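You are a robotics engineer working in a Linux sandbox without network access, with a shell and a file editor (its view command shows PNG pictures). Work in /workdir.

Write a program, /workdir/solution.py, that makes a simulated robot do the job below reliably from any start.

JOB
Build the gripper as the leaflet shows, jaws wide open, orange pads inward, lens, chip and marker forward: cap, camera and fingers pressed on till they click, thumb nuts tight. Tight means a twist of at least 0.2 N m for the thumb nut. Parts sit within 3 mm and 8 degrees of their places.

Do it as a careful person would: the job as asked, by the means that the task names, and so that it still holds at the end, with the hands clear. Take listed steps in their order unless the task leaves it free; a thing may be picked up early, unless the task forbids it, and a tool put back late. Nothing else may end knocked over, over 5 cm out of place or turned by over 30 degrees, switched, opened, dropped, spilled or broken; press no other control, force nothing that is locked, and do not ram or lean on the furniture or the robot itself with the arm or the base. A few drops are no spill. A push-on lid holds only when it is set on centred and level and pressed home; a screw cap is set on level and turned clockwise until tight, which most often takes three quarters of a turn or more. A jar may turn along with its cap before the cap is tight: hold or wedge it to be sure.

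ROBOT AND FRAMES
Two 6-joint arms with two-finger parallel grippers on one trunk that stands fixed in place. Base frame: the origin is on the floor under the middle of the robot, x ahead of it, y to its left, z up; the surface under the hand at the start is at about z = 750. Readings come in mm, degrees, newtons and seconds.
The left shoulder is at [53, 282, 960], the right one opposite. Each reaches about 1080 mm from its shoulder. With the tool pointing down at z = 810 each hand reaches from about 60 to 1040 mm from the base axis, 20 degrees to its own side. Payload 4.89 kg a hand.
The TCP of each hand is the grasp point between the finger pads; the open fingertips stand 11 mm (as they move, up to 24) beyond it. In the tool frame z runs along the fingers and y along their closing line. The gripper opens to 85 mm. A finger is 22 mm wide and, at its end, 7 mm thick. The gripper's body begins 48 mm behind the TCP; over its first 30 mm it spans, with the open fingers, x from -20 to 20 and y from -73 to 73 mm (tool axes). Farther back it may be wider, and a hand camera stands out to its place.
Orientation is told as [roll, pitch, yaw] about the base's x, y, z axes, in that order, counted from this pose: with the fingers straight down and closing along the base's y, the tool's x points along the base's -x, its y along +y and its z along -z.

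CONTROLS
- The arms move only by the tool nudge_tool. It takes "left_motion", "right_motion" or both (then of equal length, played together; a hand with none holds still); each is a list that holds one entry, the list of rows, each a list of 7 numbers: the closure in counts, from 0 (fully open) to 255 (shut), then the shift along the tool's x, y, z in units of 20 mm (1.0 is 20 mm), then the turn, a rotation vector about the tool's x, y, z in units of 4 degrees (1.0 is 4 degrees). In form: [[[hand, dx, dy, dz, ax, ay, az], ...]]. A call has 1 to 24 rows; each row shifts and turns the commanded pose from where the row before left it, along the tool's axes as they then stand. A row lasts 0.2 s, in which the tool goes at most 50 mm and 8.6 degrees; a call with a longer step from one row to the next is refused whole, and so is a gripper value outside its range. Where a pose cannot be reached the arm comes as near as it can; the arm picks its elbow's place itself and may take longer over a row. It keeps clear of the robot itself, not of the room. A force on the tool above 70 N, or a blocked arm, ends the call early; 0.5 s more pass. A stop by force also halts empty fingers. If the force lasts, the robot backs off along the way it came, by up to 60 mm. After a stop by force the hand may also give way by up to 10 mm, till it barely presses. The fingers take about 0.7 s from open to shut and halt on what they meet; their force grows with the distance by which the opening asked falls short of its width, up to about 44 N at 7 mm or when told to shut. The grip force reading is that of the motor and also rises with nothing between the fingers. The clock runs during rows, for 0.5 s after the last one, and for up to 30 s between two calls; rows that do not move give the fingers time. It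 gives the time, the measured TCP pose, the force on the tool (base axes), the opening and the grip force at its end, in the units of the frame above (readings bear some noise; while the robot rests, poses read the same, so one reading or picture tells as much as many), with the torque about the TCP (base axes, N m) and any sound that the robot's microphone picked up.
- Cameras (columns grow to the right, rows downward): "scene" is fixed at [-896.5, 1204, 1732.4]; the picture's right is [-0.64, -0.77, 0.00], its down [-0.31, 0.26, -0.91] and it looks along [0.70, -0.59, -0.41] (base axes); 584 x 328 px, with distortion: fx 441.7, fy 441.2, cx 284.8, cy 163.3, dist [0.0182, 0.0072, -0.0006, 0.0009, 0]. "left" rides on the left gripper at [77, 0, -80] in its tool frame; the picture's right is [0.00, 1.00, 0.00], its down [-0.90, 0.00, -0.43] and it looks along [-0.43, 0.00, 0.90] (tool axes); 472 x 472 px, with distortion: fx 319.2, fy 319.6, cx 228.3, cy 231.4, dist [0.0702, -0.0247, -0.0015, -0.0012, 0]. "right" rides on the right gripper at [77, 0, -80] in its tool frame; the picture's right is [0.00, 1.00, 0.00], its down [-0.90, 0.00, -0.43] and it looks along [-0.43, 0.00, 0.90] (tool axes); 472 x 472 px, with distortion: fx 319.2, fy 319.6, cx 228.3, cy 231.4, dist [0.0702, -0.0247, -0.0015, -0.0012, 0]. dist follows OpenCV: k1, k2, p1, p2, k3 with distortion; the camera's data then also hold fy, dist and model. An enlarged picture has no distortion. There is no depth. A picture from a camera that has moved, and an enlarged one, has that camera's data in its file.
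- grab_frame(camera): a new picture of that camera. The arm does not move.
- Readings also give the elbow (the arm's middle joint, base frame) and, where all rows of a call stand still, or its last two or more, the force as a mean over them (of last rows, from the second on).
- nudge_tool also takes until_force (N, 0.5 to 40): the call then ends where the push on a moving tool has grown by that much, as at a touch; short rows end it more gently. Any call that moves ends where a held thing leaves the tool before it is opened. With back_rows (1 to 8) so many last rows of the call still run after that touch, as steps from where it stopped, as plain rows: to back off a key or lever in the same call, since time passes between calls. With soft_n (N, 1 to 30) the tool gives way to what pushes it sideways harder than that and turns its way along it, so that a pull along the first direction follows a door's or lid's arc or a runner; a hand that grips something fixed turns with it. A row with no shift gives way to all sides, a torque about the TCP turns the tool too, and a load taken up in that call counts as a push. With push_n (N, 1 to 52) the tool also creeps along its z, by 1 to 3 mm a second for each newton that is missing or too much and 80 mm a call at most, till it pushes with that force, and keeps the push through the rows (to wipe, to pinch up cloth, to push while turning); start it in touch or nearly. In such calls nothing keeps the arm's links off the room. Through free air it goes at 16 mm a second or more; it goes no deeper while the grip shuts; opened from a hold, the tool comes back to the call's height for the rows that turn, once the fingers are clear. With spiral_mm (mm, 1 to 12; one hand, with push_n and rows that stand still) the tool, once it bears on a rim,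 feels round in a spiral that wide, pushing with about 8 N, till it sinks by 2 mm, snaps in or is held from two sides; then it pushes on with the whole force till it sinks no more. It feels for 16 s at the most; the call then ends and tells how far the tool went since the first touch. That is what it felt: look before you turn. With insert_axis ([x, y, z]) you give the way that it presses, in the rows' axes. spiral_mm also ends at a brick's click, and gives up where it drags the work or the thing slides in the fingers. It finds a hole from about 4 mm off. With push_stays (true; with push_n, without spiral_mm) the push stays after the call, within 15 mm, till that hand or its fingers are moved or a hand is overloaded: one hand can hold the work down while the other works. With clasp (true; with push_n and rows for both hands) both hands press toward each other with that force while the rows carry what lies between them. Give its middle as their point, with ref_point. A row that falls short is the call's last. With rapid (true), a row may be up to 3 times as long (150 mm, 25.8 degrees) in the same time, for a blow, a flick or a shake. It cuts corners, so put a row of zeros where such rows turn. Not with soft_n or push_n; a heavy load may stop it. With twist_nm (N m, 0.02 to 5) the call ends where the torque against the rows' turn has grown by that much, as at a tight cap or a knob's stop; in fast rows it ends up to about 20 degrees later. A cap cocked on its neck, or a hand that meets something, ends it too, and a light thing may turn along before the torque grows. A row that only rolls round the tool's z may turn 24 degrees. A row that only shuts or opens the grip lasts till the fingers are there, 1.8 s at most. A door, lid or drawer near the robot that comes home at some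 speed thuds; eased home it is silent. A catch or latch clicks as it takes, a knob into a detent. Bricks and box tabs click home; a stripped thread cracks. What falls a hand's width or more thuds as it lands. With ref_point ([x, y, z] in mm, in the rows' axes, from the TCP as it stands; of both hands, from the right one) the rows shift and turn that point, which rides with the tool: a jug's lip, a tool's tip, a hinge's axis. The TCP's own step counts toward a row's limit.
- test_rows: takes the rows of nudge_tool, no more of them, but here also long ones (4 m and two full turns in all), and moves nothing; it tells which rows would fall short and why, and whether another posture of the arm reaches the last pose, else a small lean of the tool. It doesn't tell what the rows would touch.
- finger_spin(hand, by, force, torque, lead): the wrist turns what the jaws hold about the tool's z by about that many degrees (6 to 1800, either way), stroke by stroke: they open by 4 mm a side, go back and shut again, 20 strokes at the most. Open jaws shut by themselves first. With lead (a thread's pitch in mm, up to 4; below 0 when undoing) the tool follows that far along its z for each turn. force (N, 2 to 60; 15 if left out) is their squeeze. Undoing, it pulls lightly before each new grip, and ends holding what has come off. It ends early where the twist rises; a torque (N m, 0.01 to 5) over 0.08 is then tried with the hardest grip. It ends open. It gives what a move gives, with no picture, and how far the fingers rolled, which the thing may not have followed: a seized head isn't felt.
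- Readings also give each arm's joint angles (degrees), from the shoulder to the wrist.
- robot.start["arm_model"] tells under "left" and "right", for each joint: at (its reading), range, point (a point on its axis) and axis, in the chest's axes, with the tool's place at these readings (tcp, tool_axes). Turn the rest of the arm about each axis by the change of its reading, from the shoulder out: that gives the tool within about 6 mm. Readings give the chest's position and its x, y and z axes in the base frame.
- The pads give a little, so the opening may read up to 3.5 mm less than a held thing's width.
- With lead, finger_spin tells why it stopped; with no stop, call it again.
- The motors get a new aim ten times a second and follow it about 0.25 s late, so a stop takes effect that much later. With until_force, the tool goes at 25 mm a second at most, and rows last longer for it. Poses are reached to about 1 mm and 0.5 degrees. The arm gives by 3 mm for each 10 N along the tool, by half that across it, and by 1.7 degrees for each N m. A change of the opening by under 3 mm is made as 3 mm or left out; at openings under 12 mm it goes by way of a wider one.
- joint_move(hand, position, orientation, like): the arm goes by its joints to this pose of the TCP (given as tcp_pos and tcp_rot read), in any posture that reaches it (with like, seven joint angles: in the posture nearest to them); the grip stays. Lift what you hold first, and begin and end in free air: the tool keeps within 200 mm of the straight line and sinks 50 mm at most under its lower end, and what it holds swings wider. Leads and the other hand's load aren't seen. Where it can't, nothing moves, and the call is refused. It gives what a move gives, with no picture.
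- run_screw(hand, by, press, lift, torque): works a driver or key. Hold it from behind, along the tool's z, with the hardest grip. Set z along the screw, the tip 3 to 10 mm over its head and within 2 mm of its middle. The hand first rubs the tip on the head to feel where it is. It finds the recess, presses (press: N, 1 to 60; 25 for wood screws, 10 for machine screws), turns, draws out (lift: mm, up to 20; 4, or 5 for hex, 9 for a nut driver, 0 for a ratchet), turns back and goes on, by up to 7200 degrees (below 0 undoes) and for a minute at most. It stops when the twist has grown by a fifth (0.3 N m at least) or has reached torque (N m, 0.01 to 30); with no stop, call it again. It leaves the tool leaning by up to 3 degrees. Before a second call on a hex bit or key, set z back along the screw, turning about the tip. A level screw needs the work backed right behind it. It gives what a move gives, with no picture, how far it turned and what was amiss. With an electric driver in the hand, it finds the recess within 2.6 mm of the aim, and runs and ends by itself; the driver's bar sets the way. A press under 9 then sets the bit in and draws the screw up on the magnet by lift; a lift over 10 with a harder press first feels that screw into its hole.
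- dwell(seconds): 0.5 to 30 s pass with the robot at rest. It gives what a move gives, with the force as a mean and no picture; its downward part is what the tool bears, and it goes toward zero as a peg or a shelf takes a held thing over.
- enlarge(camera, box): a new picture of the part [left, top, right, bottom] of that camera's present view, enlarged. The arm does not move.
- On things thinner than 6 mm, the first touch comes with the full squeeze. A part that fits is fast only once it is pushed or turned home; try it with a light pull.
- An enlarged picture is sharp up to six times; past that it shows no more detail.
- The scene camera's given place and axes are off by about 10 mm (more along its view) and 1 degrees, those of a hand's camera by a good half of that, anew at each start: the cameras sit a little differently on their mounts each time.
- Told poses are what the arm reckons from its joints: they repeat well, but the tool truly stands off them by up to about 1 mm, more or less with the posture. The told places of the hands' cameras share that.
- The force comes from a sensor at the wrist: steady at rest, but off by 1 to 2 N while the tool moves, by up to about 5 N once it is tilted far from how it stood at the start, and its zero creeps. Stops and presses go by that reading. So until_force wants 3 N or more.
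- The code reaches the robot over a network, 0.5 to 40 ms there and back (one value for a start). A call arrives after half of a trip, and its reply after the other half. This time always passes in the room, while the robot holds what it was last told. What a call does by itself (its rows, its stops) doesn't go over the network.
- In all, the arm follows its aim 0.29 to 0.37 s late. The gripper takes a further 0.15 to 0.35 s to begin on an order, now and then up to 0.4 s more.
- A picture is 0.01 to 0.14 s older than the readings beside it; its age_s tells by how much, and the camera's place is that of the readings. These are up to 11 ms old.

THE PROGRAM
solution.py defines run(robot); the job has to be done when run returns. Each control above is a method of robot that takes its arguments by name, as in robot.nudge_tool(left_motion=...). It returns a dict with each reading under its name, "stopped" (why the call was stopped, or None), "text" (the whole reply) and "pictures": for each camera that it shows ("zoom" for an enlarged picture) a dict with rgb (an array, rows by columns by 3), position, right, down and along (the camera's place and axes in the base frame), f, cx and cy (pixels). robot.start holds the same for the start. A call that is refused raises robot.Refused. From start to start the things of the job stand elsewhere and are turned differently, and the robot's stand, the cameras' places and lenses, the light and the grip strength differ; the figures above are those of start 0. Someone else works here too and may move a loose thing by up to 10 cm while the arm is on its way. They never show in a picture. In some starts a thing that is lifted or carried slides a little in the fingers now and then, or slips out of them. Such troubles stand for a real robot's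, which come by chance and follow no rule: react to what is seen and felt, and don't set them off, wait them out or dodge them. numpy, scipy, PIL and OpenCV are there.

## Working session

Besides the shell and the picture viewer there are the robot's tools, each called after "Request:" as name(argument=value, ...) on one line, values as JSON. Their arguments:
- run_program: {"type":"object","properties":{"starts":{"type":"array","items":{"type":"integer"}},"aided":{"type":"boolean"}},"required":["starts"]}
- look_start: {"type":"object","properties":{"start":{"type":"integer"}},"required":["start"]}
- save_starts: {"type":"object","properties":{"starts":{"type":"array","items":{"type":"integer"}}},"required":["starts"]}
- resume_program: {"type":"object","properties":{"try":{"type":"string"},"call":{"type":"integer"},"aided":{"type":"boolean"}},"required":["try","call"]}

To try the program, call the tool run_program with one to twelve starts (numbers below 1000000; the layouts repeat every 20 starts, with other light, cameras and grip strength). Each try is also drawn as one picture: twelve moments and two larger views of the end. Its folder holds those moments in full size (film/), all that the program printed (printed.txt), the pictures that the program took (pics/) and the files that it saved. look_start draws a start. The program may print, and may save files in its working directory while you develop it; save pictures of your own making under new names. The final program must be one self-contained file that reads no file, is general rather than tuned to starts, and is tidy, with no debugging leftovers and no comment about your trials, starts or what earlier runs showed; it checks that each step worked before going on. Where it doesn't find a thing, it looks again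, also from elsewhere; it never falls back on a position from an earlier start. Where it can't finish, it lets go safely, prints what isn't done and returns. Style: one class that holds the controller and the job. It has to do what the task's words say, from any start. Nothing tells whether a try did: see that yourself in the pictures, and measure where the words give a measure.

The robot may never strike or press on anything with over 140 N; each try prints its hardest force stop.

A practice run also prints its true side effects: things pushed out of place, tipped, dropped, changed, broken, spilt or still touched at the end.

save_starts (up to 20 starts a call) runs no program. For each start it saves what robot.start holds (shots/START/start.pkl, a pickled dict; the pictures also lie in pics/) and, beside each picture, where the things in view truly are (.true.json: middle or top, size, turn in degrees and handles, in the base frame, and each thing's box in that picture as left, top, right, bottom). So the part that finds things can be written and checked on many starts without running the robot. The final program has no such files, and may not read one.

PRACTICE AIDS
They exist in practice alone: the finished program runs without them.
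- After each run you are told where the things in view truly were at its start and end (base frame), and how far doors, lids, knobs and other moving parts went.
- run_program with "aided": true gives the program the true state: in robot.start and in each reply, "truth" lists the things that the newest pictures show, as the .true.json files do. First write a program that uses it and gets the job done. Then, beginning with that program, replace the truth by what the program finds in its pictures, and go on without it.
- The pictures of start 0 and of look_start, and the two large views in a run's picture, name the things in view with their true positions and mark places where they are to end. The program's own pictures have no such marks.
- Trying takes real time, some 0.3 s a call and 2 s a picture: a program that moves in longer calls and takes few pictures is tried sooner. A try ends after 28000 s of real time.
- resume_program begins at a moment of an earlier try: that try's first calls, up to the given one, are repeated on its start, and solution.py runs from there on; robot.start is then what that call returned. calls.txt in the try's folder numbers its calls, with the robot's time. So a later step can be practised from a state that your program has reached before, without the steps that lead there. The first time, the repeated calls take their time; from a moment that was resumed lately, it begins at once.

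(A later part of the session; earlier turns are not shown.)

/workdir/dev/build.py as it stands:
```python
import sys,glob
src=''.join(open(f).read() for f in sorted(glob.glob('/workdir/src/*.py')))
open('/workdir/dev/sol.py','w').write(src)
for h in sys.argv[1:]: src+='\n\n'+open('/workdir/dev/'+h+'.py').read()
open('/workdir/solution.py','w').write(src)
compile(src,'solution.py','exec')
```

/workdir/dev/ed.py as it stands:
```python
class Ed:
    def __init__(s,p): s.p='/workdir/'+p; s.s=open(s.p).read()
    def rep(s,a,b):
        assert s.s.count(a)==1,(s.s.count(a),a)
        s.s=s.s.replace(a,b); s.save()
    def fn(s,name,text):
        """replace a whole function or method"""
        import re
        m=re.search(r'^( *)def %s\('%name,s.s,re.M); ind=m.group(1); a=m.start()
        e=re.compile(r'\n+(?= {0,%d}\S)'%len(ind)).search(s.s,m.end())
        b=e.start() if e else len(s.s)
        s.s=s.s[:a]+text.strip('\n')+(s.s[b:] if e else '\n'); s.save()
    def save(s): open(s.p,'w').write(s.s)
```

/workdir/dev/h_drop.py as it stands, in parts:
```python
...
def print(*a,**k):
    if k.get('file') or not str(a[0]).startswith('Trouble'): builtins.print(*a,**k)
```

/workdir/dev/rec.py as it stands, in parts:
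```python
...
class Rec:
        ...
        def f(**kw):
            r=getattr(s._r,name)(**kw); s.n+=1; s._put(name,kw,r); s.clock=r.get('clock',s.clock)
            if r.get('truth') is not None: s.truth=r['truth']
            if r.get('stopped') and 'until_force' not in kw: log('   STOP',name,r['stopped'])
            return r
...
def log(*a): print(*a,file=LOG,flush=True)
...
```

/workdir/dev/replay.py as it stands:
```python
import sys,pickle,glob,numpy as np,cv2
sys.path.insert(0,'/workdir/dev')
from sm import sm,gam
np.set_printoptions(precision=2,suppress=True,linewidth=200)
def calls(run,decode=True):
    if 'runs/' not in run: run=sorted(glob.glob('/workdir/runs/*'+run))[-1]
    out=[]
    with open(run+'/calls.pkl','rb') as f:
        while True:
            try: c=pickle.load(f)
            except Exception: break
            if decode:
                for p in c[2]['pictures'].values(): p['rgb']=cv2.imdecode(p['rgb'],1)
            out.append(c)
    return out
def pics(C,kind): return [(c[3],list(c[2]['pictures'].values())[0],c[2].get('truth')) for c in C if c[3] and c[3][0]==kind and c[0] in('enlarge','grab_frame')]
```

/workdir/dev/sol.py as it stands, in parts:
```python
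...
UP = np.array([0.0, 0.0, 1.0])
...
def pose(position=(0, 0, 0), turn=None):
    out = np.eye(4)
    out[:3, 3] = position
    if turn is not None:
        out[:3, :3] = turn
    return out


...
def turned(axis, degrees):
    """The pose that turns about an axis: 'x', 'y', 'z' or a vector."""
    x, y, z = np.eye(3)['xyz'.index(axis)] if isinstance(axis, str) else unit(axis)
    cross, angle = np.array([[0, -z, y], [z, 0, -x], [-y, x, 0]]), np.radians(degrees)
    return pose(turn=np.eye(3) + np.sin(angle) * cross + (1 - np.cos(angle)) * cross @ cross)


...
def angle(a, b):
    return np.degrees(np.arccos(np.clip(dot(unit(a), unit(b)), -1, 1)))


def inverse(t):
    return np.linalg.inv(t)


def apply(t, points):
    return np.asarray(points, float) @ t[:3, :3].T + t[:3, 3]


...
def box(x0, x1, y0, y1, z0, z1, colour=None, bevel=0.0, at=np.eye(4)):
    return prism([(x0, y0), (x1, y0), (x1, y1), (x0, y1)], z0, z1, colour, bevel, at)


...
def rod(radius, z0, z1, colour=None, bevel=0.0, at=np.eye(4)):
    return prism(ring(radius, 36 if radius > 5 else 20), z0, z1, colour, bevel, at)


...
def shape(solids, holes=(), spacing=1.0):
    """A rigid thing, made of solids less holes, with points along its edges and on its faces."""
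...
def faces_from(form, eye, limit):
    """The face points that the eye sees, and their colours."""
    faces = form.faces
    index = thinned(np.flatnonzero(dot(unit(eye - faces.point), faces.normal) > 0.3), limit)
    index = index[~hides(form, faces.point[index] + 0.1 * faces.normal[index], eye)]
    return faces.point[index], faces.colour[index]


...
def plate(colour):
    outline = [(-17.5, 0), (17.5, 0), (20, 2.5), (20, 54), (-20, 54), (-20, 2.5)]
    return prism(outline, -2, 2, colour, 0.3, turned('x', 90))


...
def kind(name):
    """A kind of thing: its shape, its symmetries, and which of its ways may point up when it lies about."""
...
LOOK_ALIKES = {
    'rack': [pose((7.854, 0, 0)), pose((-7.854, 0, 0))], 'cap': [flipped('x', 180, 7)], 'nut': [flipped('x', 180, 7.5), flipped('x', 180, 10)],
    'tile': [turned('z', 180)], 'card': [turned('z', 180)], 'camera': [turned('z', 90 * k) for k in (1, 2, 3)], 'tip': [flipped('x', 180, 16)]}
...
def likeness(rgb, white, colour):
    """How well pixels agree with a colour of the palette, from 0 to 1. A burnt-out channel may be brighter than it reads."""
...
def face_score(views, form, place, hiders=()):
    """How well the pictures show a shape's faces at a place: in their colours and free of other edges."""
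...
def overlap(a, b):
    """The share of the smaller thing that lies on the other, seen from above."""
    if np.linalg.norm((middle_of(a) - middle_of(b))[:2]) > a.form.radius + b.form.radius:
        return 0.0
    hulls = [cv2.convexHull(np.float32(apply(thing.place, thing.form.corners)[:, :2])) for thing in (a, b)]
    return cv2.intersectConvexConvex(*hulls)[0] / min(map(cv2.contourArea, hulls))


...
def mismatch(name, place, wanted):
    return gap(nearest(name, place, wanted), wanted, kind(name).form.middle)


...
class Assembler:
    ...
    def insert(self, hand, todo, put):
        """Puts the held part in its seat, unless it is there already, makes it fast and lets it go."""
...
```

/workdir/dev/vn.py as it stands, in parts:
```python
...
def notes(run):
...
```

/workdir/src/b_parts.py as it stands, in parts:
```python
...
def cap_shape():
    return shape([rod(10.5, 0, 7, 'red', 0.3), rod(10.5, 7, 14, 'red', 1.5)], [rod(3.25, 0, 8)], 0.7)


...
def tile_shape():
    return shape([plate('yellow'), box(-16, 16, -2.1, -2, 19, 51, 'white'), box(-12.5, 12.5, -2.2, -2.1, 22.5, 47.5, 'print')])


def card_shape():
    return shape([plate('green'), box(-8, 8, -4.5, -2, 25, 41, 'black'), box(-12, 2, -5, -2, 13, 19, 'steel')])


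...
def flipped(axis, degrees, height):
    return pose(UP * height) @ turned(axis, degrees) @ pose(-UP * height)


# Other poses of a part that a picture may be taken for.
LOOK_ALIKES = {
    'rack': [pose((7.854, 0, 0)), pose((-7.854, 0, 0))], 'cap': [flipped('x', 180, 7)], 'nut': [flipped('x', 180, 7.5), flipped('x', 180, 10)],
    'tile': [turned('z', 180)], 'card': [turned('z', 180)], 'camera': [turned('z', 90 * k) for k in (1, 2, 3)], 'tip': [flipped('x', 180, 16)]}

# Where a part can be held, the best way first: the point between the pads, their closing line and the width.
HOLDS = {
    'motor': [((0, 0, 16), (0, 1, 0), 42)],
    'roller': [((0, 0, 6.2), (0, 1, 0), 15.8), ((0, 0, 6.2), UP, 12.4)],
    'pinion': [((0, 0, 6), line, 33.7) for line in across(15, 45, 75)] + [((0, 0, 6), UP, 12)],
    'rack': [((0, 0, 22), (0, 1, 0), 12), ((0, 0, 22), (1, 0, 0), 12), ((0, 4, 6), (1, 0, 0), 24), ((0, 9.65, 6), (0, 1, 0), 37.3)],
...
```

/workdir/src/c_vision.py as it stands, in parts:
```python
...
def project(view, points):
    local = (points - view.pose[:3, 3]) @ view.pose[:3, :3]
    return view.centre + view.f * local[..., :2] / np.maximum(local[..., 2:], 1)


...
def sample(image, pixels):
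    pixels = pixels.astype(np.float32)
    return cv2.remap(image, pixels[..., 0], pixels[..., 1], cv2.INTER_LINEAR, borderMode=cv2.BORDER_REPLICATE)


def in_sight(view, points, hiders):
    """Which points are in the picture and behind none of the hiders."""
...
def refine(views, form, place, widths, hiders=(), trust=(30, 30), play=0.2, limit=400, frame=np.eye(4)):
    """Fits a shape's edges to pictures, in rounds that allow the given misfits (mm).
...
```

View /workdir/pics/a.png

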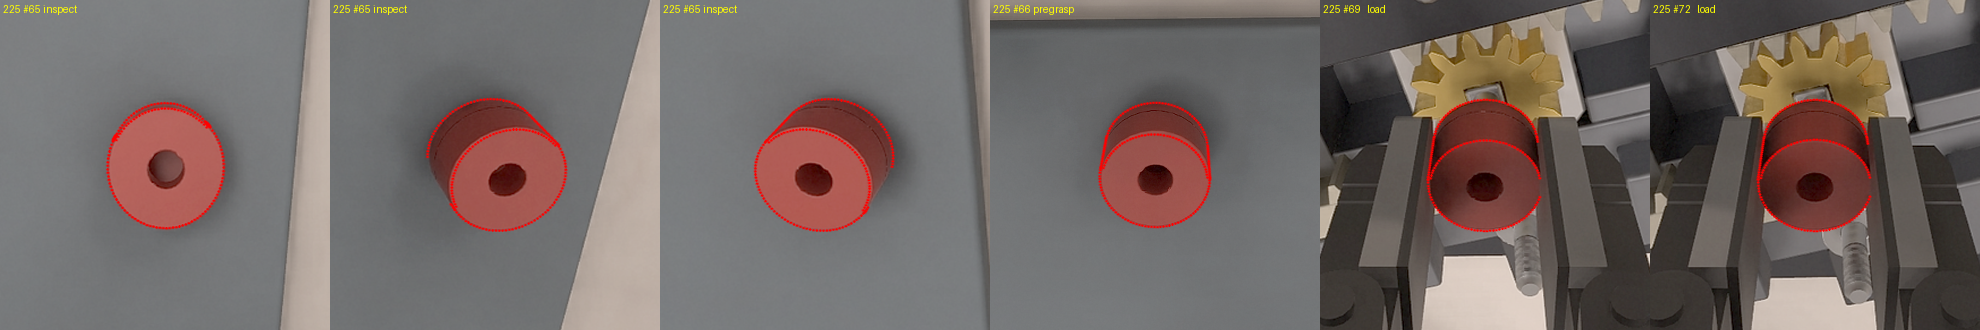

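```bash
cd /workdir; cat dev/tools.py | head -30; cat dev/cl.py | head -20; cat > dev/la.py <<'E'
from snap import *
from vn import notes
import re,sol
def parts(views,name,place,hiders):
    form=kind(name).form; fit=refine(views,form,place,(2,1.2,0.8,0.4,0.25,0.2),hiders,trust=(4,10))
    return fit,face_score(views,form,fit.place,hiders)
want=sys.argv[1].split(',')
for run in sorted(glob.glob('/workdir/runs/01[78]*')):
    L=[l for l in open(run+'/log.txt') if ' inspect ' in l and l.split()[2] in want and float(l.split()[4])>0.4]
    if not L: continue
    g=notes(run)
    for l in L:
        name=l.split()[2]; N=g(int(l.split('#')[1])); it=N.items[0]; H=[t for t in N.things if overlap(t,it)<0.4 or t.name=='body']
        R=[parts(N.views,name,it.place@s,H) for s in [np.eye(4)]+LOOK_ALIKES[name]]
        m=[f.score*c for f,c in R]
        alt=[mm for mm,(f,c) in zip(m,R) if mismatch(name,f.place,it.place)[1]>30 or mismatch(name,f.place,it.place)[0]>5]
        if alt and max(alt)>float(sys.argv[2])*m[0]: print(run[-3:],l.split('#')[1].strip(),name,'%.0f'%angle(it.place[:3,2],UP),' | '.join('%.2f*%.2f=%.2f'%(f.score,c,f.score*c) for f,c in R),flush=True)
E
timeout 560 python3 dev/la.py cap,nut,tip,tile,card,camera,rack 0.85
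```

```text
from replay import *
import sol
from sol import *
from scipy.spatial import cKDTree
DEG=np.array([1,1,1,57.3,57.3,57.3])
def overlay(view,items,hiders=(),up=2,g=0.7):
    im=cv2.resize(gam(view.rgb,g).astype(np.uint8),None,fx=up,fy=up,interpolation=cv2.INTER_CUBIC)
    for n,(form,place) in enumerate(items):
        e=edge_steps(view,form,place,1,hiders,3000)
        if e:
            for u,v in e.pixels: cv2.circle(im,(int(((u+.5)*up-.5)*16),int(((v+.5)*up-.5)*16)),14,[(255,0,0),(0,255,0),(255,0,255),(0,255,255)][n%4],-1,cv2.LINE_AA,4)
    return im
def NS(P): return Record(**P)
def dimfit(groups,make,P,widths,fixed=(),play=0.2,limit=600,hold=1e-2):
    """groups: [views, place, (hiders)]; per-view shifts; fits params"""
    names=[k for k in P if k not in fixed]; P=dict(P); nP=len(names)
    shifts=[np.zeros((len(G[0]),3)) for G in groups]
    for width in widths:
        sh=make(NS(P)); pcs=sh.pieces; rows=[]
        for k,s in enumerate(pcs):
            for a,b,_,_ in s.edges:
                ia=np.argmin(np.linalg.norm(s.corners-a,axis=1)); ib=np.argmin(np.linalg.norm(s.corners-b,axis=1)); n=max(1,round(np.linalg.norm(b-a)/sh.spacing))
                for t in (np.arange(n)+.5)/n: rows.append((k,ia,ib,t,*(a+(b-a)*t)))
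        rows=np.array(rows); off=np.cumsum([0]+[len(s.corners) for s in pcs]); rows=rows[cKDTree(rows[:,4:]).query(sh.edges.point)[1]]
        A=(off[rows[:,0].astype(int)]+rows[:,1]).astype(int);B=(off[rows[:,0].astype(int)]+rows[:,2]).astype(int);t=rows[:,3:4]
        C0=np.vstack([s.corners for s in pcs]); D=[]
        k1,k2=sol.edge_points,sol.face_points; sol.edge_points=sol.face_points=lambda f:None
        for k in names:
            dC=(np.vstack([s.corners for s in make(NS({**P,k:P[k]+0.01})).pieces])-C0)/0.01; D.append(dC[A]*(1-t)+dC[B]*t)
        sol.edge_points,sol.face_points=k1,k2
from tools import *
TR=pickle.load(open('dev/truth.pkl','rb'))
KS=(102,108,109,113,116,118,119)
def mk(C,d,w=85):
    r=C[d['n']][2]; p=dict(list(r['pictures'].values())[0]); p['rgb']=cv2.imdecode(p['rgb'],1); v=picture(p,white=d['white']); v.pose,v.tool=d['pose'],d['tool']
    v.hiders=[Record(form=jaw_shape(),place=j) for j in d['jaws']] if 'jaws' in d else jaws(v.tool,w); return v
def close(k):
    run=f'runs/014_start{k}'; C=calls(run,False); out,things=pickle.load(open(run+'/close.pkl','rb'))
    things=[Record(name=n,form=kind(n).form,place=p) for n,p in things]
    return [Record(k=k,name=n,point=p,views=[mk(C,d) for d in V],mats=[t for t in things if t.name=='mat'],things=things) for n,p,V in out]
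def everything(): return [g for k in KS for g in close(k)]
if __name__=='__main__':
    G=everything(); ims=[]; L=[]
    def near(k,p): return min([g for g in G if g.k==k],key=lambda g:np.linalg.norm((g.point-p)[:2]))
    sel=[near(102,(514,289,0)),near(108,(469,286,0)),near(118,(549,321,0)),near(116,(620,413,0)),near(113,(739,195,0)),near(108,(706,317,0))]+[g for g in G if g.name=='stand'][:2]+[g for g in G if g.name=='camera'][:2]
    for g in sel:
        for v in g.views:
            c=np.clip(project(v,g.point).astype(int),130,342); r=130 if g.name!='camera' else 0
            ims.append(gam(v.rgb[c[1]-r:c[1]+r,c[0]-r:c[0]+r] if r else v.rgb,.7)); L.append('%d %s'%(g.k,g.name))
    sm(ims,'pics/a.png',6,270,L)
212 78 nut 94 0.63*0.69=0.43 | 0.65*0.92=0.59 | 0.51*0.74=0.38
212 89 nut 130 0.76*0.91=0.69 | 0.00*0.00=0.00 | 0.78*0.90=0.70
214 51 cap 43 0.83*0.78=0.65 | 0.75*0.78=0.58
216 59 cap 86 0.86*0.84=0.72 | 0.81*0.83=0.67
216 62 cap 84 0.83*0.82=0.68 | 0.80*0.80=0.64
219 53 cap 86 0.83*0.83=0.69 | 0.80*0.82=0.65
219 56 cap 84 0.86*0.82=0.71 | 0.84*0.82=0.69
228 92 card 0 0.70*0.74=0.52 | 0.76*0.65=0.49
228 98 tile 1 0.63*0.69=0.43 | 0.81*0.49=0.39
228 137 tip 89 0.74*0.79=0.58 | 0.68*0.77=0.52
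224 61 rack 74 0.48*0.83=0.40 | 0.43*0.82=0.36 | 0.41*0.69=0.28
224 64 rack 75 0.51*0.81=0.41 | 0.46*0.83=0.38 | 0.43*0.68=0.29
225 65 cap 2 0.87*0.89=0.77 | 0.92*0.93=0.86
225 73 cap 2 0.90*0.88=0.79 | 0.92*0.93=0.85
226 56 cap 88 0.82*0.79=0.65 | 0.70*0.80=0.56
229 91 camera 0 0.66*0.90=0.59 | 0.41*0.71=0.29 | 0.61*0.85=0.52 | 0.40*0.74=0.29
229 97 card 0 0.75*0.63=0.47 | 0.75*0.54=0.41
229 125 tile 1 0.65*0.72=0.46 | 0.73*0.56=0.41
230 100 camera 79 0.80*0.90=0.72 | 0.54*0.78=0.42 | 0.75*0.87=0.65 | 0.62*0.85=0.53
230 101 camera 79 0.79*0.90=0.71 | 0.52*0.78=0.41 | 0.73*0.88=0.64 | 0.60*0.84=0.51
230 102 camera 79 0.78*0.90=0.71 | 0.53*0.78=0.41 | 0.73*0.87=0.64 | 0.61*0.85=0.51
230 103 card 0 0.76*0.64=0.48 | 0.76*0.56=0.43
230 113 tile 1 0.66*0.72=0.48 | 0.86*0.57=0.49
234 51 cap 42 0.88*0.79=0.70 | 0.77*0.79=0.61
234 54 cap 1 0.92*0.90=0.83 | 0.81*0.88=0.70
234 88 card 90 0.93*0.71=0.66 | 0.76*0.80=0.61
234 89 card 90 0.76*0.80=0.61 | 0.93*0.71=0.66
234 90 card 90 0.93*0.71=0.67 | 0.76*0.80=0.61
234 93 tile 0 0.73*0.85=0.62 | 0.78*0.69=0.54
236 51 cap 86 0.88*0.82=0.72 | 0.76*0.81=0.61
236 54 cap 87 0.88*0.79=0.70 | 0.86*0.77=0.66
236 90 card 0 0.86*0.81=0.70 | 0.80*0.80=0.64
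236 93 card 0 0.88*0.80=0.70 | 0.79*0.80=0.64
236 99 tile 0 0.92*0.63=0.58 | 0.68*0.78=0.53
236 103 tile 90 0.77*0.84=0.65 | 0.87*0.71=0.62
236 152 tip 89 0.59*0.64=0.38 | 0.58*0.62=0.36
239 51 cap 87 0.87*0.85=0.74 | 0.82*0.83=0.68
239 54 cap 87 0.86*0.81=0.70 | 0.84*0.79=0.67
239 76 nut 180 0.81*0.84=0.68 | 0.77*0.80=0.61 | 0.77*0.80=0.61
239 77 nut 180 0.80*0.83=0.67 | 0.77*0.79=0.61 | 0.77*0.79=0.61
239 78 nut 180 0.80*0.84=0.67 | 0.76*0.79=0.60 | 0.75*0.79=0.60
239 90 card 0 0.74*0.74=0.54 | 0.73*0.67=0.49
239 92 card 90 0.72*0.71=0.51 | 0.87*0.61=0.53
239 94 card 90 0.72*0.70=0.51 | 0.86*0.61=0.53
239 97 card 90 0.73*0.80=0.58 | 0.84*0.71=0.60
239 100 card 89 0.73*0.80=0.58 | 0.82*0.72=0.59
239 102 card 89 0.73*0.76=0.55 | 0.86*0.66=0.57
```

```bash
cd /workdir; python3 dev/vn.py 017_212:78:89 018_236:99:90 018_230:113 017_228:98
```

```text
(no output)
```

View /workdir/pics/a.png

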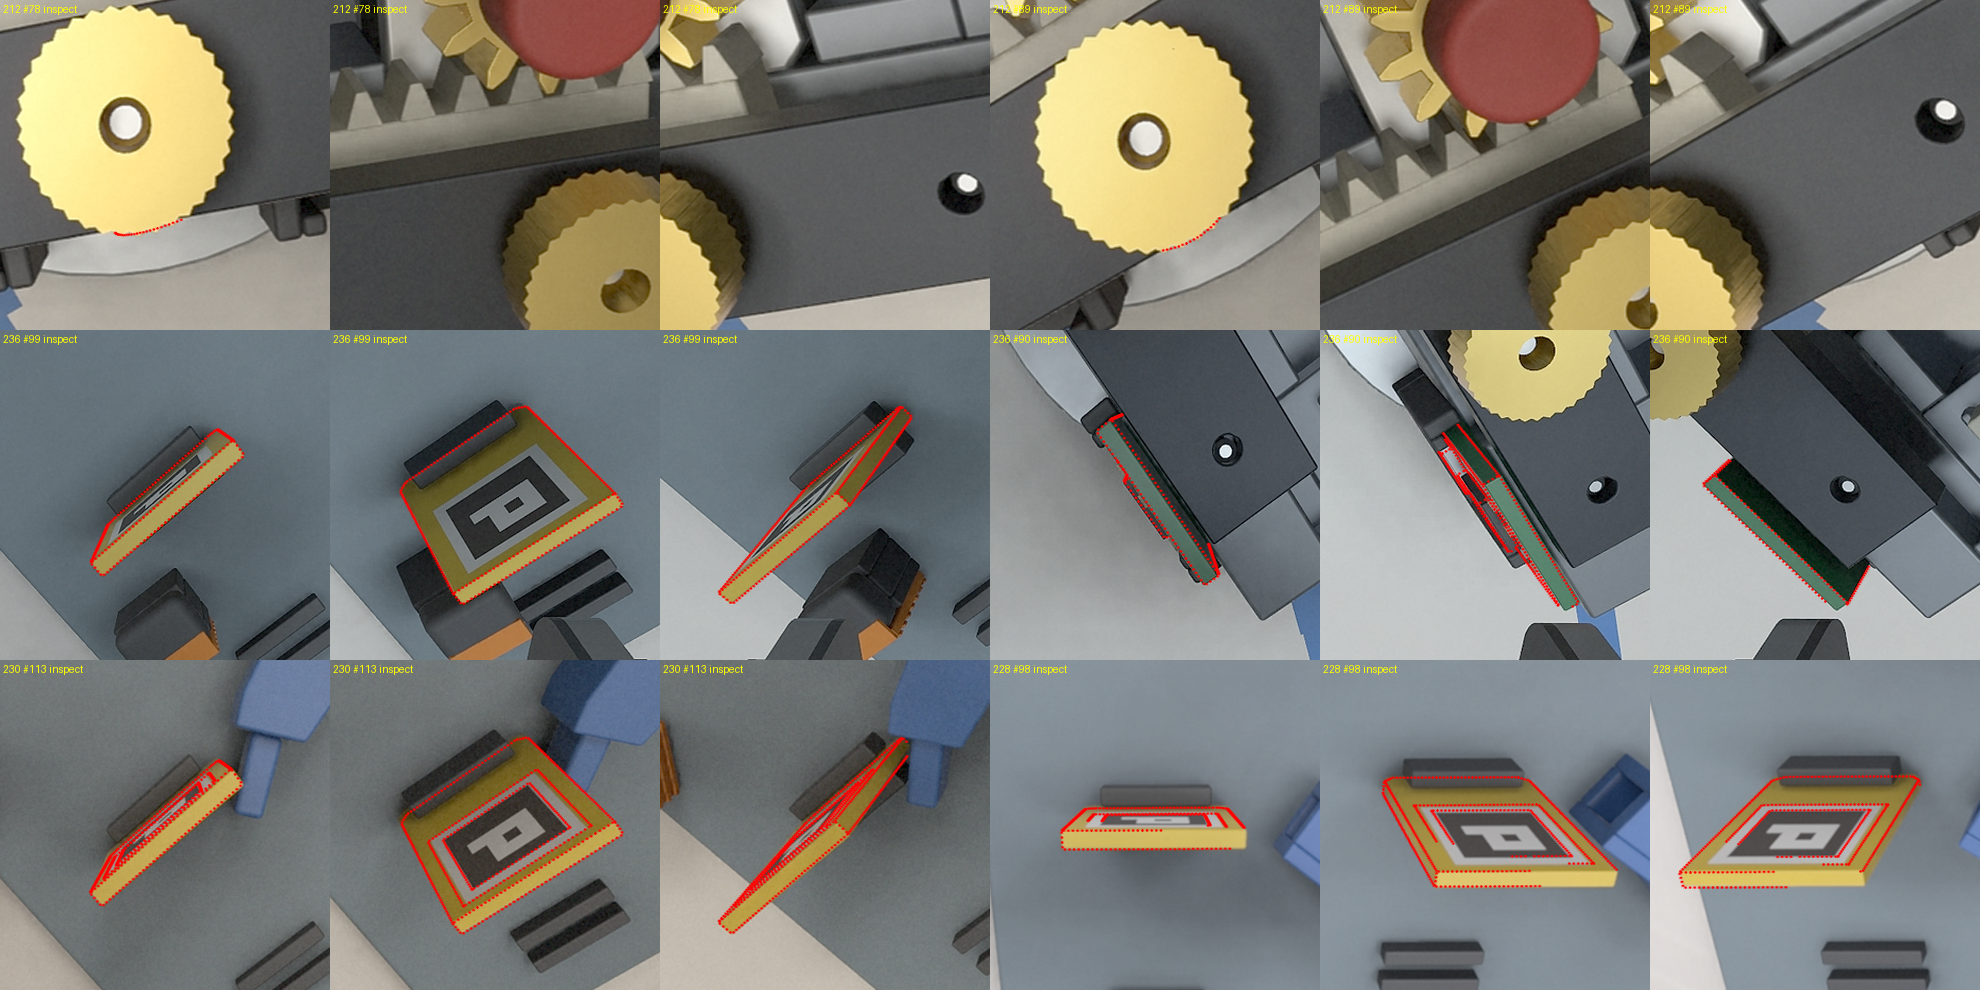

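```bash
cd /workdir; sed -n 30,60p dev/tools.py; cat > dev/m6.py <<'E'
from snap import *
from vn import notes
def rect(run,n,flip,vs):
    N=notes(run)(n); it=N.items[0]; place=it.place@turned('z',180*flip); ims=[]
    place=refine(N.views,shape([plate('green')]),place,(1,.5,.3,.2),trust=(2,3)).place
    for k in vs:
        v=N.views[k]; x,z=np.meshgrid(np.arange(-22,22,.1),np.arange(56,-2,-.1))
        for y in ((-2,) if it.name=='tile' else (-2,-4.5)):
            im=gam(sample(v.rgb,project(v,apply(place,np.dstack([x,np.full_like(x,y),z])))),.6).astype(np.uint8).copy()
            for g in range(-20,21,5): im[::6,int((g+22)*10)]=(255,0,0)
            for g in range(0,56,5): im[int((56-g)*10),::6]=(255,0,0)
            ims.append(im)
    return ims
A=rect('018_start236',103,0,[0])+rect('018_start230',113,0,[1])+rect('017_start228',98,0,[1,2])
B=rect('018_start239',100,0,[0,1])
cv2.imwrite('pics/a.png',np.vstack([np.hstack(A),np.hstack(B)])[...,::-1])
E
python3 dev/m6.py
```

```text
        sol.edge_points,sol.face_points=k1,k2
        D=np.array(D).reshape(nP,len(A),3); tree=cKDTree(sh.edges.point)
        HP=np.eye(nP)*.3; gP=np.zeros(nP); back=[]; sc=[]; info=np.zeros(nP)
        for G,S in zip(groups,shifts):
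            place=G[1]; c=apply(place,sh.middle); n=nP+6+3*len(G[0]); H=np.zeros((n,n)); g=np.zeros(n)
            for i,v in enumerate(G[0]):
                e=edge_steps(v,sh,place,2*width+.7,G[2] if len(G)>2 else (),limit)
                if not e: continue
                X=apply(place,e.points); r,w=matches(e,X+S[i],width); sc.append(matches(e,X+S[i],.25)[1].mean()); d=e.ways
                J=np.c_[np.einsum('kni,ni->nk',D[:,tree.query(e.points)[1]],d@place[:3,:3]),d,np.cross(X-c,d),d]
                w=w/(width**2+e.blur**2)*25/len(w); ix=np.r_[0:nP+6,nP+6+3*i:nP+9+3*i]
                H[np.ix_(ix,ix)]+=J.T@(J*w[:,None]); g[ix]+=J.T@(w*r)
            pr=np.r_[np.zeros(nP),np.array([1,1,1,100,100,100])*hold,np.full(3*len(G[0]),play**-2.)]; H+=np.diag(pr); g[nP+6:]-=S.ravel()/play**2
            K=np.linalg.solve(H[nP:,nP:],np.c_[H[nP:,:nP],g[nP:]]); R=H[:nP,:nP]-H[:nP,nP:]@K[:,:-1]; HP+=R; gP+=g[:nP]-H[:nP,nP:]@K[:,-1]; back.append((K,c)); info+=np.diag(R)
        s=np.linalg.solve(HP,gP)
        for i,k in enumerate(names): P[k]+=s[i]
        for G,S,(K,c) in zip(groups,shifts,back):
            q=K[:,-1]-K[:,:-1]@s; G[1]=nudged(G[1],q[:6],c); S+=q[6:].reshape(-1,3)
    print('score %.2f'%np.mean(sc),' '.join('%s=%.2f%s'%(k,P[k],'?' if info[i]<3 else '') for i,k in enumerate(names)))
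    return P
def body_truth(C):
    for c in C:
        for t in c[2].get('truth') or []:
            if t['name']=='gripper body': return pose(t['centre'],turned('z',t['yaw'])[:3,:3])@pose((0,-3,-39))
def with_jaws(v,w,jaw): v.hiders=[(jaw,v.tool@h@pose((0,w/2,fingertips(w)))) for h in HALVES]; return v
def handeye(tools,seen,place,w=(.4,.08)):
    def res(x):
        X=nudged(MOUNT,x[:6]); B=nudged(place,x[6:])
        return np.concatenate([change(B,T@X@c,(0,0,50))*DEG/np.repeat(w,3) for T,c in zip(tools,seen)])
    s=least_squares(res,np.zeros(12),x_scale=np.tile(1/DEG,2)); return nudged(MOUNT,s.x[:6]),nudged(place,s.x[6:]),s.fun.reshape(-1,6)*np.repeat(w,3)
```

View /workdir/pics/a.png

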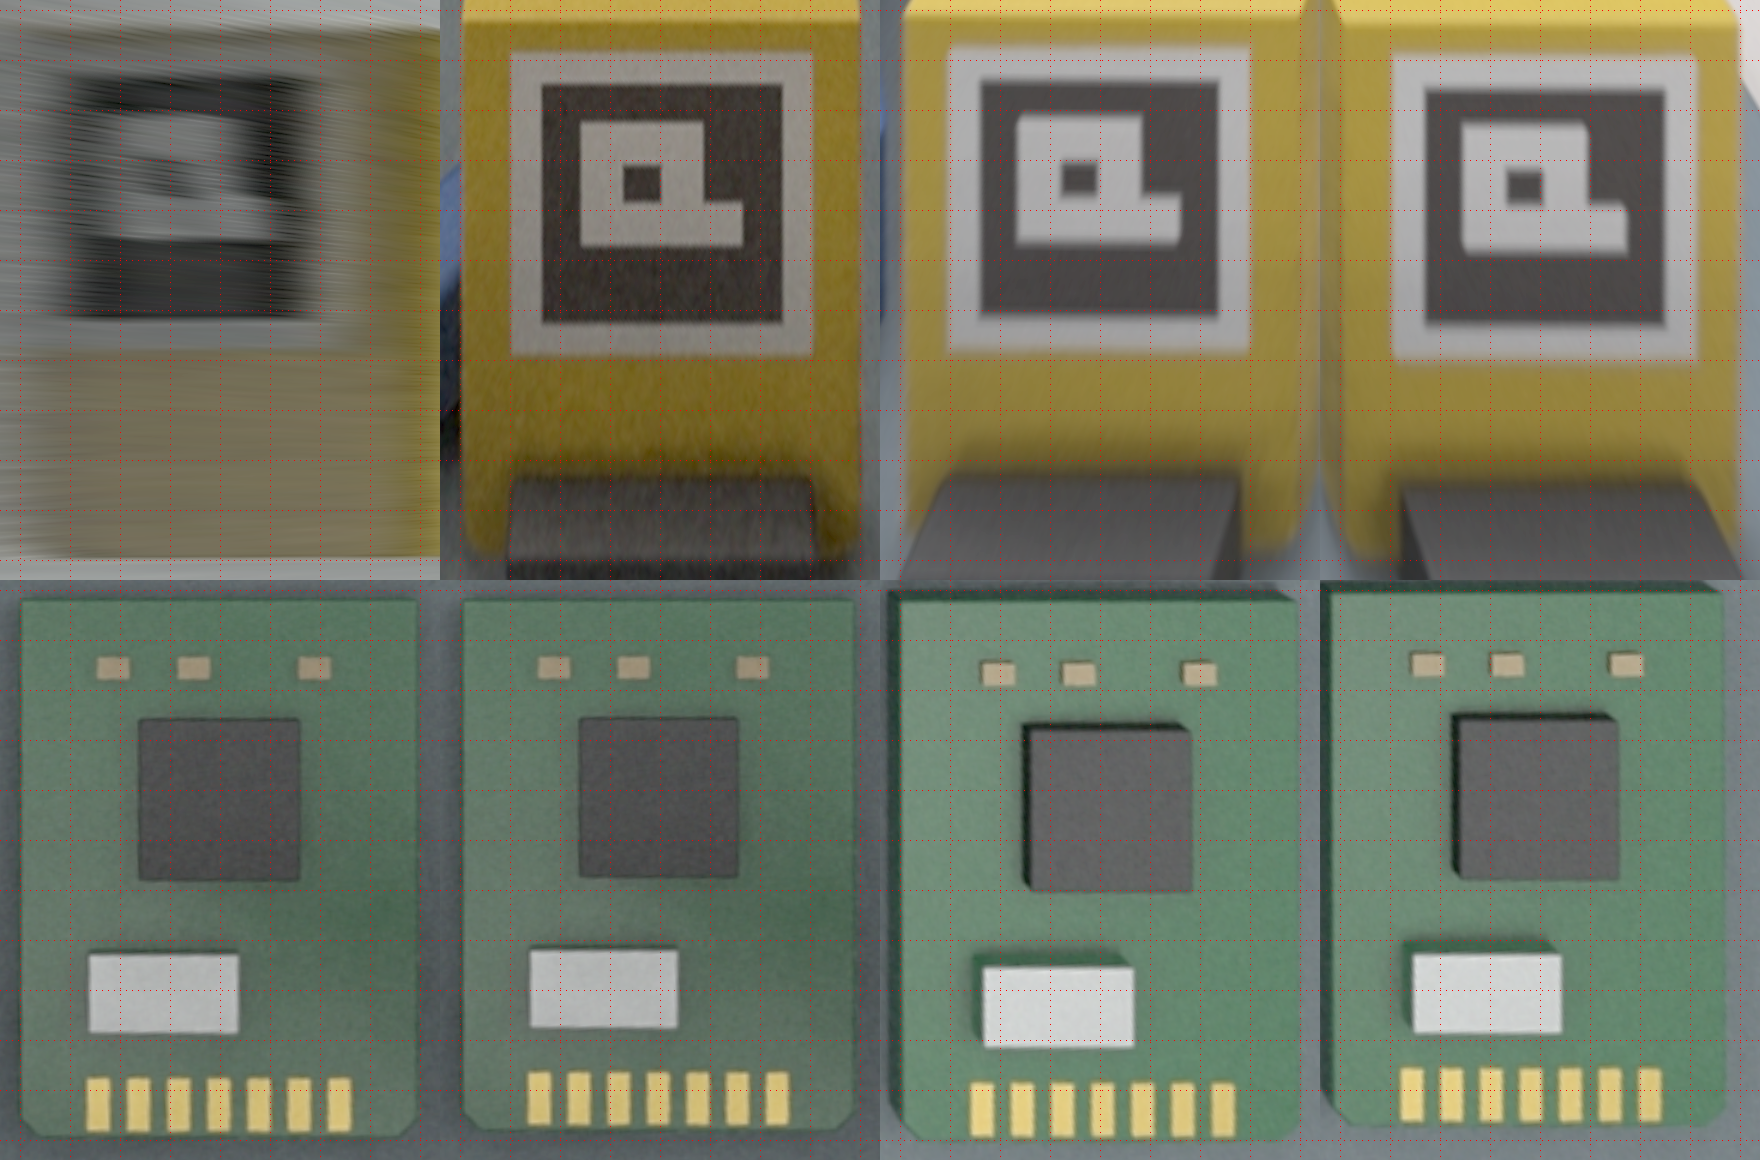

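```bash
cd /workdir; cat > /tmp/e.py <<'E'
import sys; sys.path.insert(0,'dev')
from ed import Ed
b=Ed('src/b_parts.py')
b.rep("box(-16, 16, -2.1, -2, 19, 51, 'white'), box(-12.5, 12.5, -2.2, -2.1, 22.5, 47.5, 'print')","box(-15, 15, -2.1, -2, 20.5, 50.5, 'white'), box(-12, 12, -2.2, -2.1, 23.5, 47.5, 'print')")
b.rep("box(-8, 8, -4.5, -2, 25, 41, 'black'), box(-12, 2, -5, -2, 13, 19, 'steel')","box(-8, 8, -4.5, -2, 26, 42, 'black'), box(-13, 2, -4.8, -2, 11, 19, 'steel')")
b.rep("""LOOK_ALIKES = {
    'rack': [pose((7.854, 0, 0)), pose((-7.854, 0, 0))], 'cap': [flipped('x', 180, 7)], 'nut': [flipped('x', 180, 7.5), flipped('x', 180, 10)],
    'tile': [turned('z', 180)], 'card': [turned('z', 180)], 'camera': [turned('z', 90 * k) for k in (1, 2, 3)], 'tip': [flipped('x', 180, 16)]}
""","""LOOK_ALIKES = {
    'rack': [pose((7.854, 0, 0)), pose((-7.854, 0, 0))],
    'cap': [flipped('x', 7)],
    'nut': [flipped('x', 7.5), flipped('x', 10)],
    'camera': [turned('z', yaw) for yaw in (90, 180, 270)],
    'tile': [flipped(axis, 27) for axis in 'xyz'],
    'card': [flipped(axis, 27) for axis in 'xyz'],
    'tip': [flipped('x', 16)]}
""")
b.fn('flipped','''def flipped(axis, height):
    return pose(UP * height) @ turned(axis, 180) @ pose(-UP * height)''')
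b.rep("[rod(3.25, 0, 8)], 0.7)","[rod(3.25, 0, 10.5)], 0.7)")
E
python3 /tmp/e.py; python3 dev/build.py rec h_steps; cat > dev/la.py <<'E'
from snap import *
from vn import notes
import re,sol
def confusion(views, form, place, hiders):
    wrong=[np.zeros(1)]; own=sorted(set(form.faces.colour))
    for view in views:
        points, colours = faces_from(form, apply(inverse(place), view.pose[:3, 3]), 600)
        keep = in_sight(view, apply(place, points), hiders)
        if keep.any():
            rgb = sample(view.soft, project(view, apply(place, points[keep]))[None])[0]
            L=np.array([likeness(rgb, view.white, c) for c in own])
            wrong.append(1-(0.02+L[np.searchsorted(own,colours[keep]),np.arange(len(rgb))])/(0.02+L.max(0)))
    return np.concatenate(wrong).mean()
def parts(views,name,place,hiders):
    form=kind(name).form; fit=refine(views,form,place,(2,1.2,0.8,0.4,0.25,0.2),hiders,trust=(4,10))
    return fit,face_score(views,form,fit.place,hiders),confusion(views,form,fit.place,hiders)
want=sys.argv[1].split(',')
for run in sorted(glob.glob('/workdir/runs/01[678]*')):
    L=[l for l in open(run+'/log.txt') if len(l.split())>4 and (l.split()[1]=='inspect' and l.split()[2] in want and float(l.split()[4])>0.4 or l.split()[1]=='CHECK' and l.split()[3] in want)]
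    if not L: continue
    g=notes(run)
    for l in L:
        N=g(int(l.split('#')[1])); it=N.items[0]; name=it.name; H=[t for t in N.things if overlap(t,it)<0.4 or t.name!=name]
        R=[parts(N.views,name,it.place@s,H) for s in [np.eye(4)]+LOOK_ALIKES[name]]
        R=R[:1]+[r for r in R[1:] if mismatch(name,r[0].place,it.place)[1]>30 or mismatch(name,r[0].place,it.place)[0]>5]
        m=[f.score*c**3 for f,c,x in R]
        if max(m[1:],default=0)>float(sys.argv[2])*m[0]: print(run[-3:],l.split()[1][:3],l.split('#')[1].strip(),name,'%.0f'%angle(it.place[:3,2],UP),' | '.join('%.2f %.2f %.2f =%.0f'%(f.score,c,x,100*f.score*c**3) for f,c,x in R),flush=True)
E
timeout 560 python3 dev/la.py tile,card 0.0
```

```text
200 ins 79 tile 0 0.77 0.74 0.10 =30 | 0.67 0.57 0.40 =12 | 0.67 0.60 0.41 =15 | 0.67 0.57 0.38 =12
200 CHE 84 tile 1 0.84 0.83 0.02 =48 | 0.78 0.62 0.31 =19 | 0.72 0.59 0.39 =15 | 0.82 0.60 0.30 =17
200 CHE 90 card 1 0.79 0.78 0.04 =38 | 0.80 0.67 0.21 =24 | 0.57 0.66 0.23 =16 | 0.85 0.68 0.20 =27
201 ins 71 tile 0 0.82 0.77 0.10 =38 | 0.69 0.62 0.37 =16 | 0.60 0.64 0.39 =15 | 0.74 0.61 0.37 =17
201 CHE 76 tile 1 0.93 0.79 0.02 =46 | 0.87 0.63 0.26 =22 | 0.75 0.60 0.33 =16 | 0.88 0.56 0.30 =15
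201 ins 77 card 0 0.82 0.75 0.12 =35 | 0.77 0.64 0.27 =20 | 0.60 0.62 0.28 =15 | 0.82 0.62 0.26 =20
201 CHE 82 card 0 0.87 0.69 0.05 =29 | 0.84 0.59 0.20 =17 | 0.72 0.61 0.20 =16 | 0.93 0.57 0.21 =18
203 ins 71 tile 0 0.82 0.73 0.09 =32 | 0.70 0.56 0.37 =13 | 0.70 0.60 0.39 =15 | 0.69 0.56 0.37 =12
203 CHE 76 tile 0 0.90 0.77 0.02 =41 | 0.84 0.64 0.25 =22 | 0.77 0.63 0.33 =19 | 0.83 0.57 0.30 =16
203 ins 77 card 0 0.78 0.66 0.07 =23 | 0.73 0.54 0.20 =12 | 0.59 0.56 0.24 =10 | 0.78 0.55 0.20 =13
203 CHE 82 card 0 0.85 0.71 0.03 =31 | 0.81 0.64 0.18 =21 | 0.69 0.63 0.22 =17 | 0.87 0.65 0.18 =23
205 ins 76 tile 0 0.83 0.76 0.09 =37 | 0.72 0.60 0.37 =15 | 0.71 0.64 0.40 =18 | 0.71 0.60 0.37 =16
205 ins 78 tile 7 0.89 0.78 0.09 =42 | 0.66 0.60 0.39 =14 | 0.73 0.64 0.40 =19 | 0.61 0.59 0.38 =13
205 CHE 83 tile 0 0.95 0.76 0.02 =42 | 0.89 0.55 0.34 =15 | 0.77 0.58 0.26 =15 | 0.90 0.49 0.37 =10
205 ins 84 card 0 0.83 0.71 0.08 =29 | 0.77 0.57 0.20 =15 | 0.62 0.60 0.24 =13 | 0.82 0.58 0.20 =16
205 CHE 89 card 0 0.87 0.74 0.04 =35 | 0.85 0.62 0.16 =21 | 0.73 0.67 0.16 =22 | 0.93 0.65 0.16 =25
206 ins 74 tile 1 0.76 0.75 0.10 =32 | 0.73 0.58 0.37 =14 | 0.64 0.62 0.39 =15 | 0.79 0.58 0.38 =15
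206 CHE 79 tile 0 0.88 0.79 0.02 =44 | 0.81 0.65 0.27 =23 | 0.74 0.61 0.35 =17 | 0.81 0.61 0.30 =18
206 ins 80 card 0 0.78 0.69 0.10 =26 | 0.72 0.57 0.23 =13 | 0.59 0.58 0.26 =12 | 0.77 0.57 0.22 =14
206 CHE 85 card 0 0.82 0.73 0.05 =32 | 0.75 0.64 0.20 =19 | 0.66 0.63 0.23 =16 | 0.83 0.61 0.21 =19
207 ins 80 tile 2 0.79 0.75 0.09 =33 | 0.69 0.59 0.37 =14 | 0.64 0.61 0.39 =15 | 0.82 0.58 0.37 =16
207 CHE 85 tile 0 0.87 0.81 0.02 =47 | 0.87 0.64 0.31 =23 | 0.73 0.62 0.41 =17 | 0.87 0.64 0.30 =23
207 ins 86 card 0 0.78 0.68 0.08 =24 | 0.73 0.56 0.21 =13 | 0.61 0.57 0.24 =11 | 0.78 0.56 0.20 =14
207 CHE 91 card 0 0.86 0.73 0.04 =34 | 0.84 0.64 0.18 =22 | 0.70 0.63 0.21 =17 | 0.91 0.62 0.19 =22
228 ins 92 card 0 0.76 0.76 0.08 =33 | 0.69 0.64 0.20 =18 | 0.55 0.64 0.24 =14 | 0.76 0.65 0.20 =21
228 CHE 97 card 0 0.81 0.84 0.02 =48 | 0.78 0.73 0.18 =30 | 0.63 0.71 0.22 =23 | 0.84 0.71 0.18 =30
228 ins 98 tile 1 0.80 0.72 0.10 =30 | 0.73 0.48 0.43 =8 | 0.56 0.54 0.45 =9 | 0.81 0.49 0.43 =10
228 CHE 103 tile 0 0.84 0.85 0.02 =51 | 0.83 0.65 0.32 =23 | 0.69 0.62 0.40 =17 | 0.82 0.64 0.31 =21
228 CHE 153 card 0 0.75 0.75 0.02 =31 | 0.68 0.62 0.09 =16 | 0.59 0.68 0.06 =19 | 0.73 0.62 0.06 =17
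228 CHE 154 tile 1 0.79 0.85 0.03 =49 | 0.80 0.48 0.33 =9 | 0.66 0.41 0.34 =5 | 0.71 0.45 0.31 =6
229 ins 97 card 0 0.80 0.65 0.08 =22 | 0.70 0.53 0.21 =10 | 0.64 0.54 0.23 =10 | 0.74 0.54 0.19 =12
229 ins 125 tile 1 0.75 0.73 0.08 =29 | 0.69 0.57 0.37 =13 | 0.61 0.60 0.39 =14 | 0.73 0.56 0.36 =13
229 ins 137 tile 0 0.87 0.83 0.02 =49 | 0.73 0.65 0.29 =20 | 0.74 0.64 0.36 =20 | 0.75 0.64 0.27 =20
229 CHE 142 tile 0 0.90 0.82 0.02 =49 | 0.86 0.68 0.30 =27 | 0.74 0.64 0.40 =20 | 0.91 0.66 0.29 =26
230 ins 103 card 0 0.81 0.66 0.09 =24 | 0.70 0.55 0.21 =12 | 0.64 0.55 0.25 =11 | 0.75 0.56 0.20 =13
230 ins 107 card 0 0.80 0.66 0.01 =23 | 0.55 0.64 0.16 =15 | 0.70 0.64 0.04 =19 | 0.60 0.64 0.16 =16
230 CHE 112 card 0 0.83 0.74 0.03 =33 | 0.83 0.66 0.17 =24 | 0.70 0.64 0.19 =19 | 0.89 0.65 0.17 =24
230 ins 113 tile 1 0.83 0.72 0.09 =31 | 0.80 0.57 0.37 =15 | 0.63 0.61 0.39 =14 | 0.86 0.57 0.36 =16
230 ins 134 tile 71 0.87 0.70 0.00 =30 | 0.49 0.56 0.38 =9 | 0.84 0.70 0.00 =29 | 0.51 0.56 0.38 =9
234 ins 86 card 0 0.80 0.72 0.09 =31 | 0.67 0.60 0.23 =14 | 0.63 0.63 0.23 =16 | 0.70 0.61 0.23 =16
234 ins 88 card 90 0.93 0.72 0.16 =34 | 0.57 0.69 0.21 =19 | 0.87 0.73 0.16 =34 | 0.89 0.83 0.02 =51
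234 ins 89 card 90 0.89 0.83 0.02 =50 | 0.87 0.73 0.15 =34 | 0.57 0.69 0.21 =19 | 0.93 0.72 0.16 =34
234 ins 90 card 90 0.93 0.72 0.16 =34 | 0.57 0.69 0.22 =19 | 0.87 0.73 0.15 =34 | 0.89 0.83 0.02 =50
234 ins 91 tile 0 0.82 0.78 0.09 =38 | 0.70 0.61 0.38 =16 | 0.71 0.64 0.41 =19 | 0.70 0.61 0.39 =16
234 ins 93 tile 0 0.88 0.85 0.02 =54 | 0.77 0.69 0.28 =25 | 0.71 0.65 0.36 =20 | 0.77 0.69 0.27 =26
234 CHE 98 tile 0 0.88 0.81 0.02 =47 | 0.86 0.65 0.30 =23 | 0.75 0.62 0.41 =18 | 0.87 0.64 0.29 =23
236 ins 86 card 0 0.84 0.72 0.09 =32 | 0.71 0.61 0.23 =17 | 0.67 0.64 0.23 =18 | 0.74 0.62 0.23 =18
236 ins 90 card 0 0.87 0.80 0.03 =45 | 0.73 0.78 0.06 =34 | 0.73 0.77 0.09 =33 | 0.79 0.80 0.03 =41
236 ins 93 card 0 0.88 0.79 0.04 =44 | 0.73 0.79 0.04 =36 | 0.74 0.76 0.09 =32 | 0.79 0.81 0.03 =42
236 CHE 96 card 0 0.88 0.81 0.02 =47 | 0.78 0.80 0.03 =40 | 0.73 0.77 0.09 =34 | 0.84 0.83 0.01 =47
236 ins 99 tile 0 0.92 0.63 0.37 =23 | 0.67 0.66 0.39 =19 | 0.85 0.63 0.38 =21 | 0.89 0.78 0.10 =42
236 ins 103 tile 90 0.85 0.87 0.03 =55 | 0.82 0.72 0.28 =31 | 0.72 0.64 0.36 =19 | 0.87 0.72 0.26 =32
236 ins 106 tile 90 0.92 0.92 0.01 =72 | 0.61 0.76 0.32 =27 | 0.89 0.91 0.01 =67 | 0.65 0.78 0.31 =31
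236 ins 109 tile 0 0.91 0.92 0.02 =70 | 0.71 0.65 0.35 =19 | 0.75 0.77 0.22 =34 | 0.76 0.65 0.34 =21
236 CHE 114 tile 0 0.94 0.83 0.03 =53 | 0.88 0.67 0.26 =26 | 0.79 0.63 0.34 =20 | 0.90 0.61 0.32 =20
236 CHE 191 card 1 0.80 0.67 0.05 =25 | 0.69 0.65 0.07 =19 | 0.67 0.66 0.11 =19 | 0.77 0.70 0.04 =26
236 CHE 192 tile 1 0.76 0.80 0.01 =39 | 0.76 0.77 0.00 =35 | 0.68 0.78 0.00 =33 | 0.70 0.85 0.10 =42
239 ins 90 card 0 0.79 0.76 0.10 =35 | 0.69 0.65 0.21 =19 | 0.62 0.65 0.25 =17 | 0.73 0.67 0.21 =22
239 ins 92 card 90 0.85 0.73 0.03 =33 | 0.79 0.63 0.15 =20 | 0.57 0.60 0.22 =12 | 0.87 0.61 0.16 =20
239 ins 94 card 90 0.84 0.73 0.03 =32 | 0.80 0.63 0.15 =20 | 0.57 0.59 0.22 =12 | 0.86 0.61 0.16 =19
239 ins 97 card 90 0.84 0.82 0.04 =47 | 0.79 0.74 0.15 =32 | 0.49 0.70 0.22 =17 | 0.84 0.71 0.16 =30
239 ins 100 card 89 0.84 0.83 0.04 =48 | 0.77 0.74 0.15 =31 | 0.54 0.70 0.22 =19 | 0.82 0.71 0.16 =30
239 ins 102 card 89 0.82 0.79 0.03 =40 | 0.82 0.69 0.16 =27 | 0.57 0.66 0.22 =17 | 0.86 0.67 0.16 =26
```

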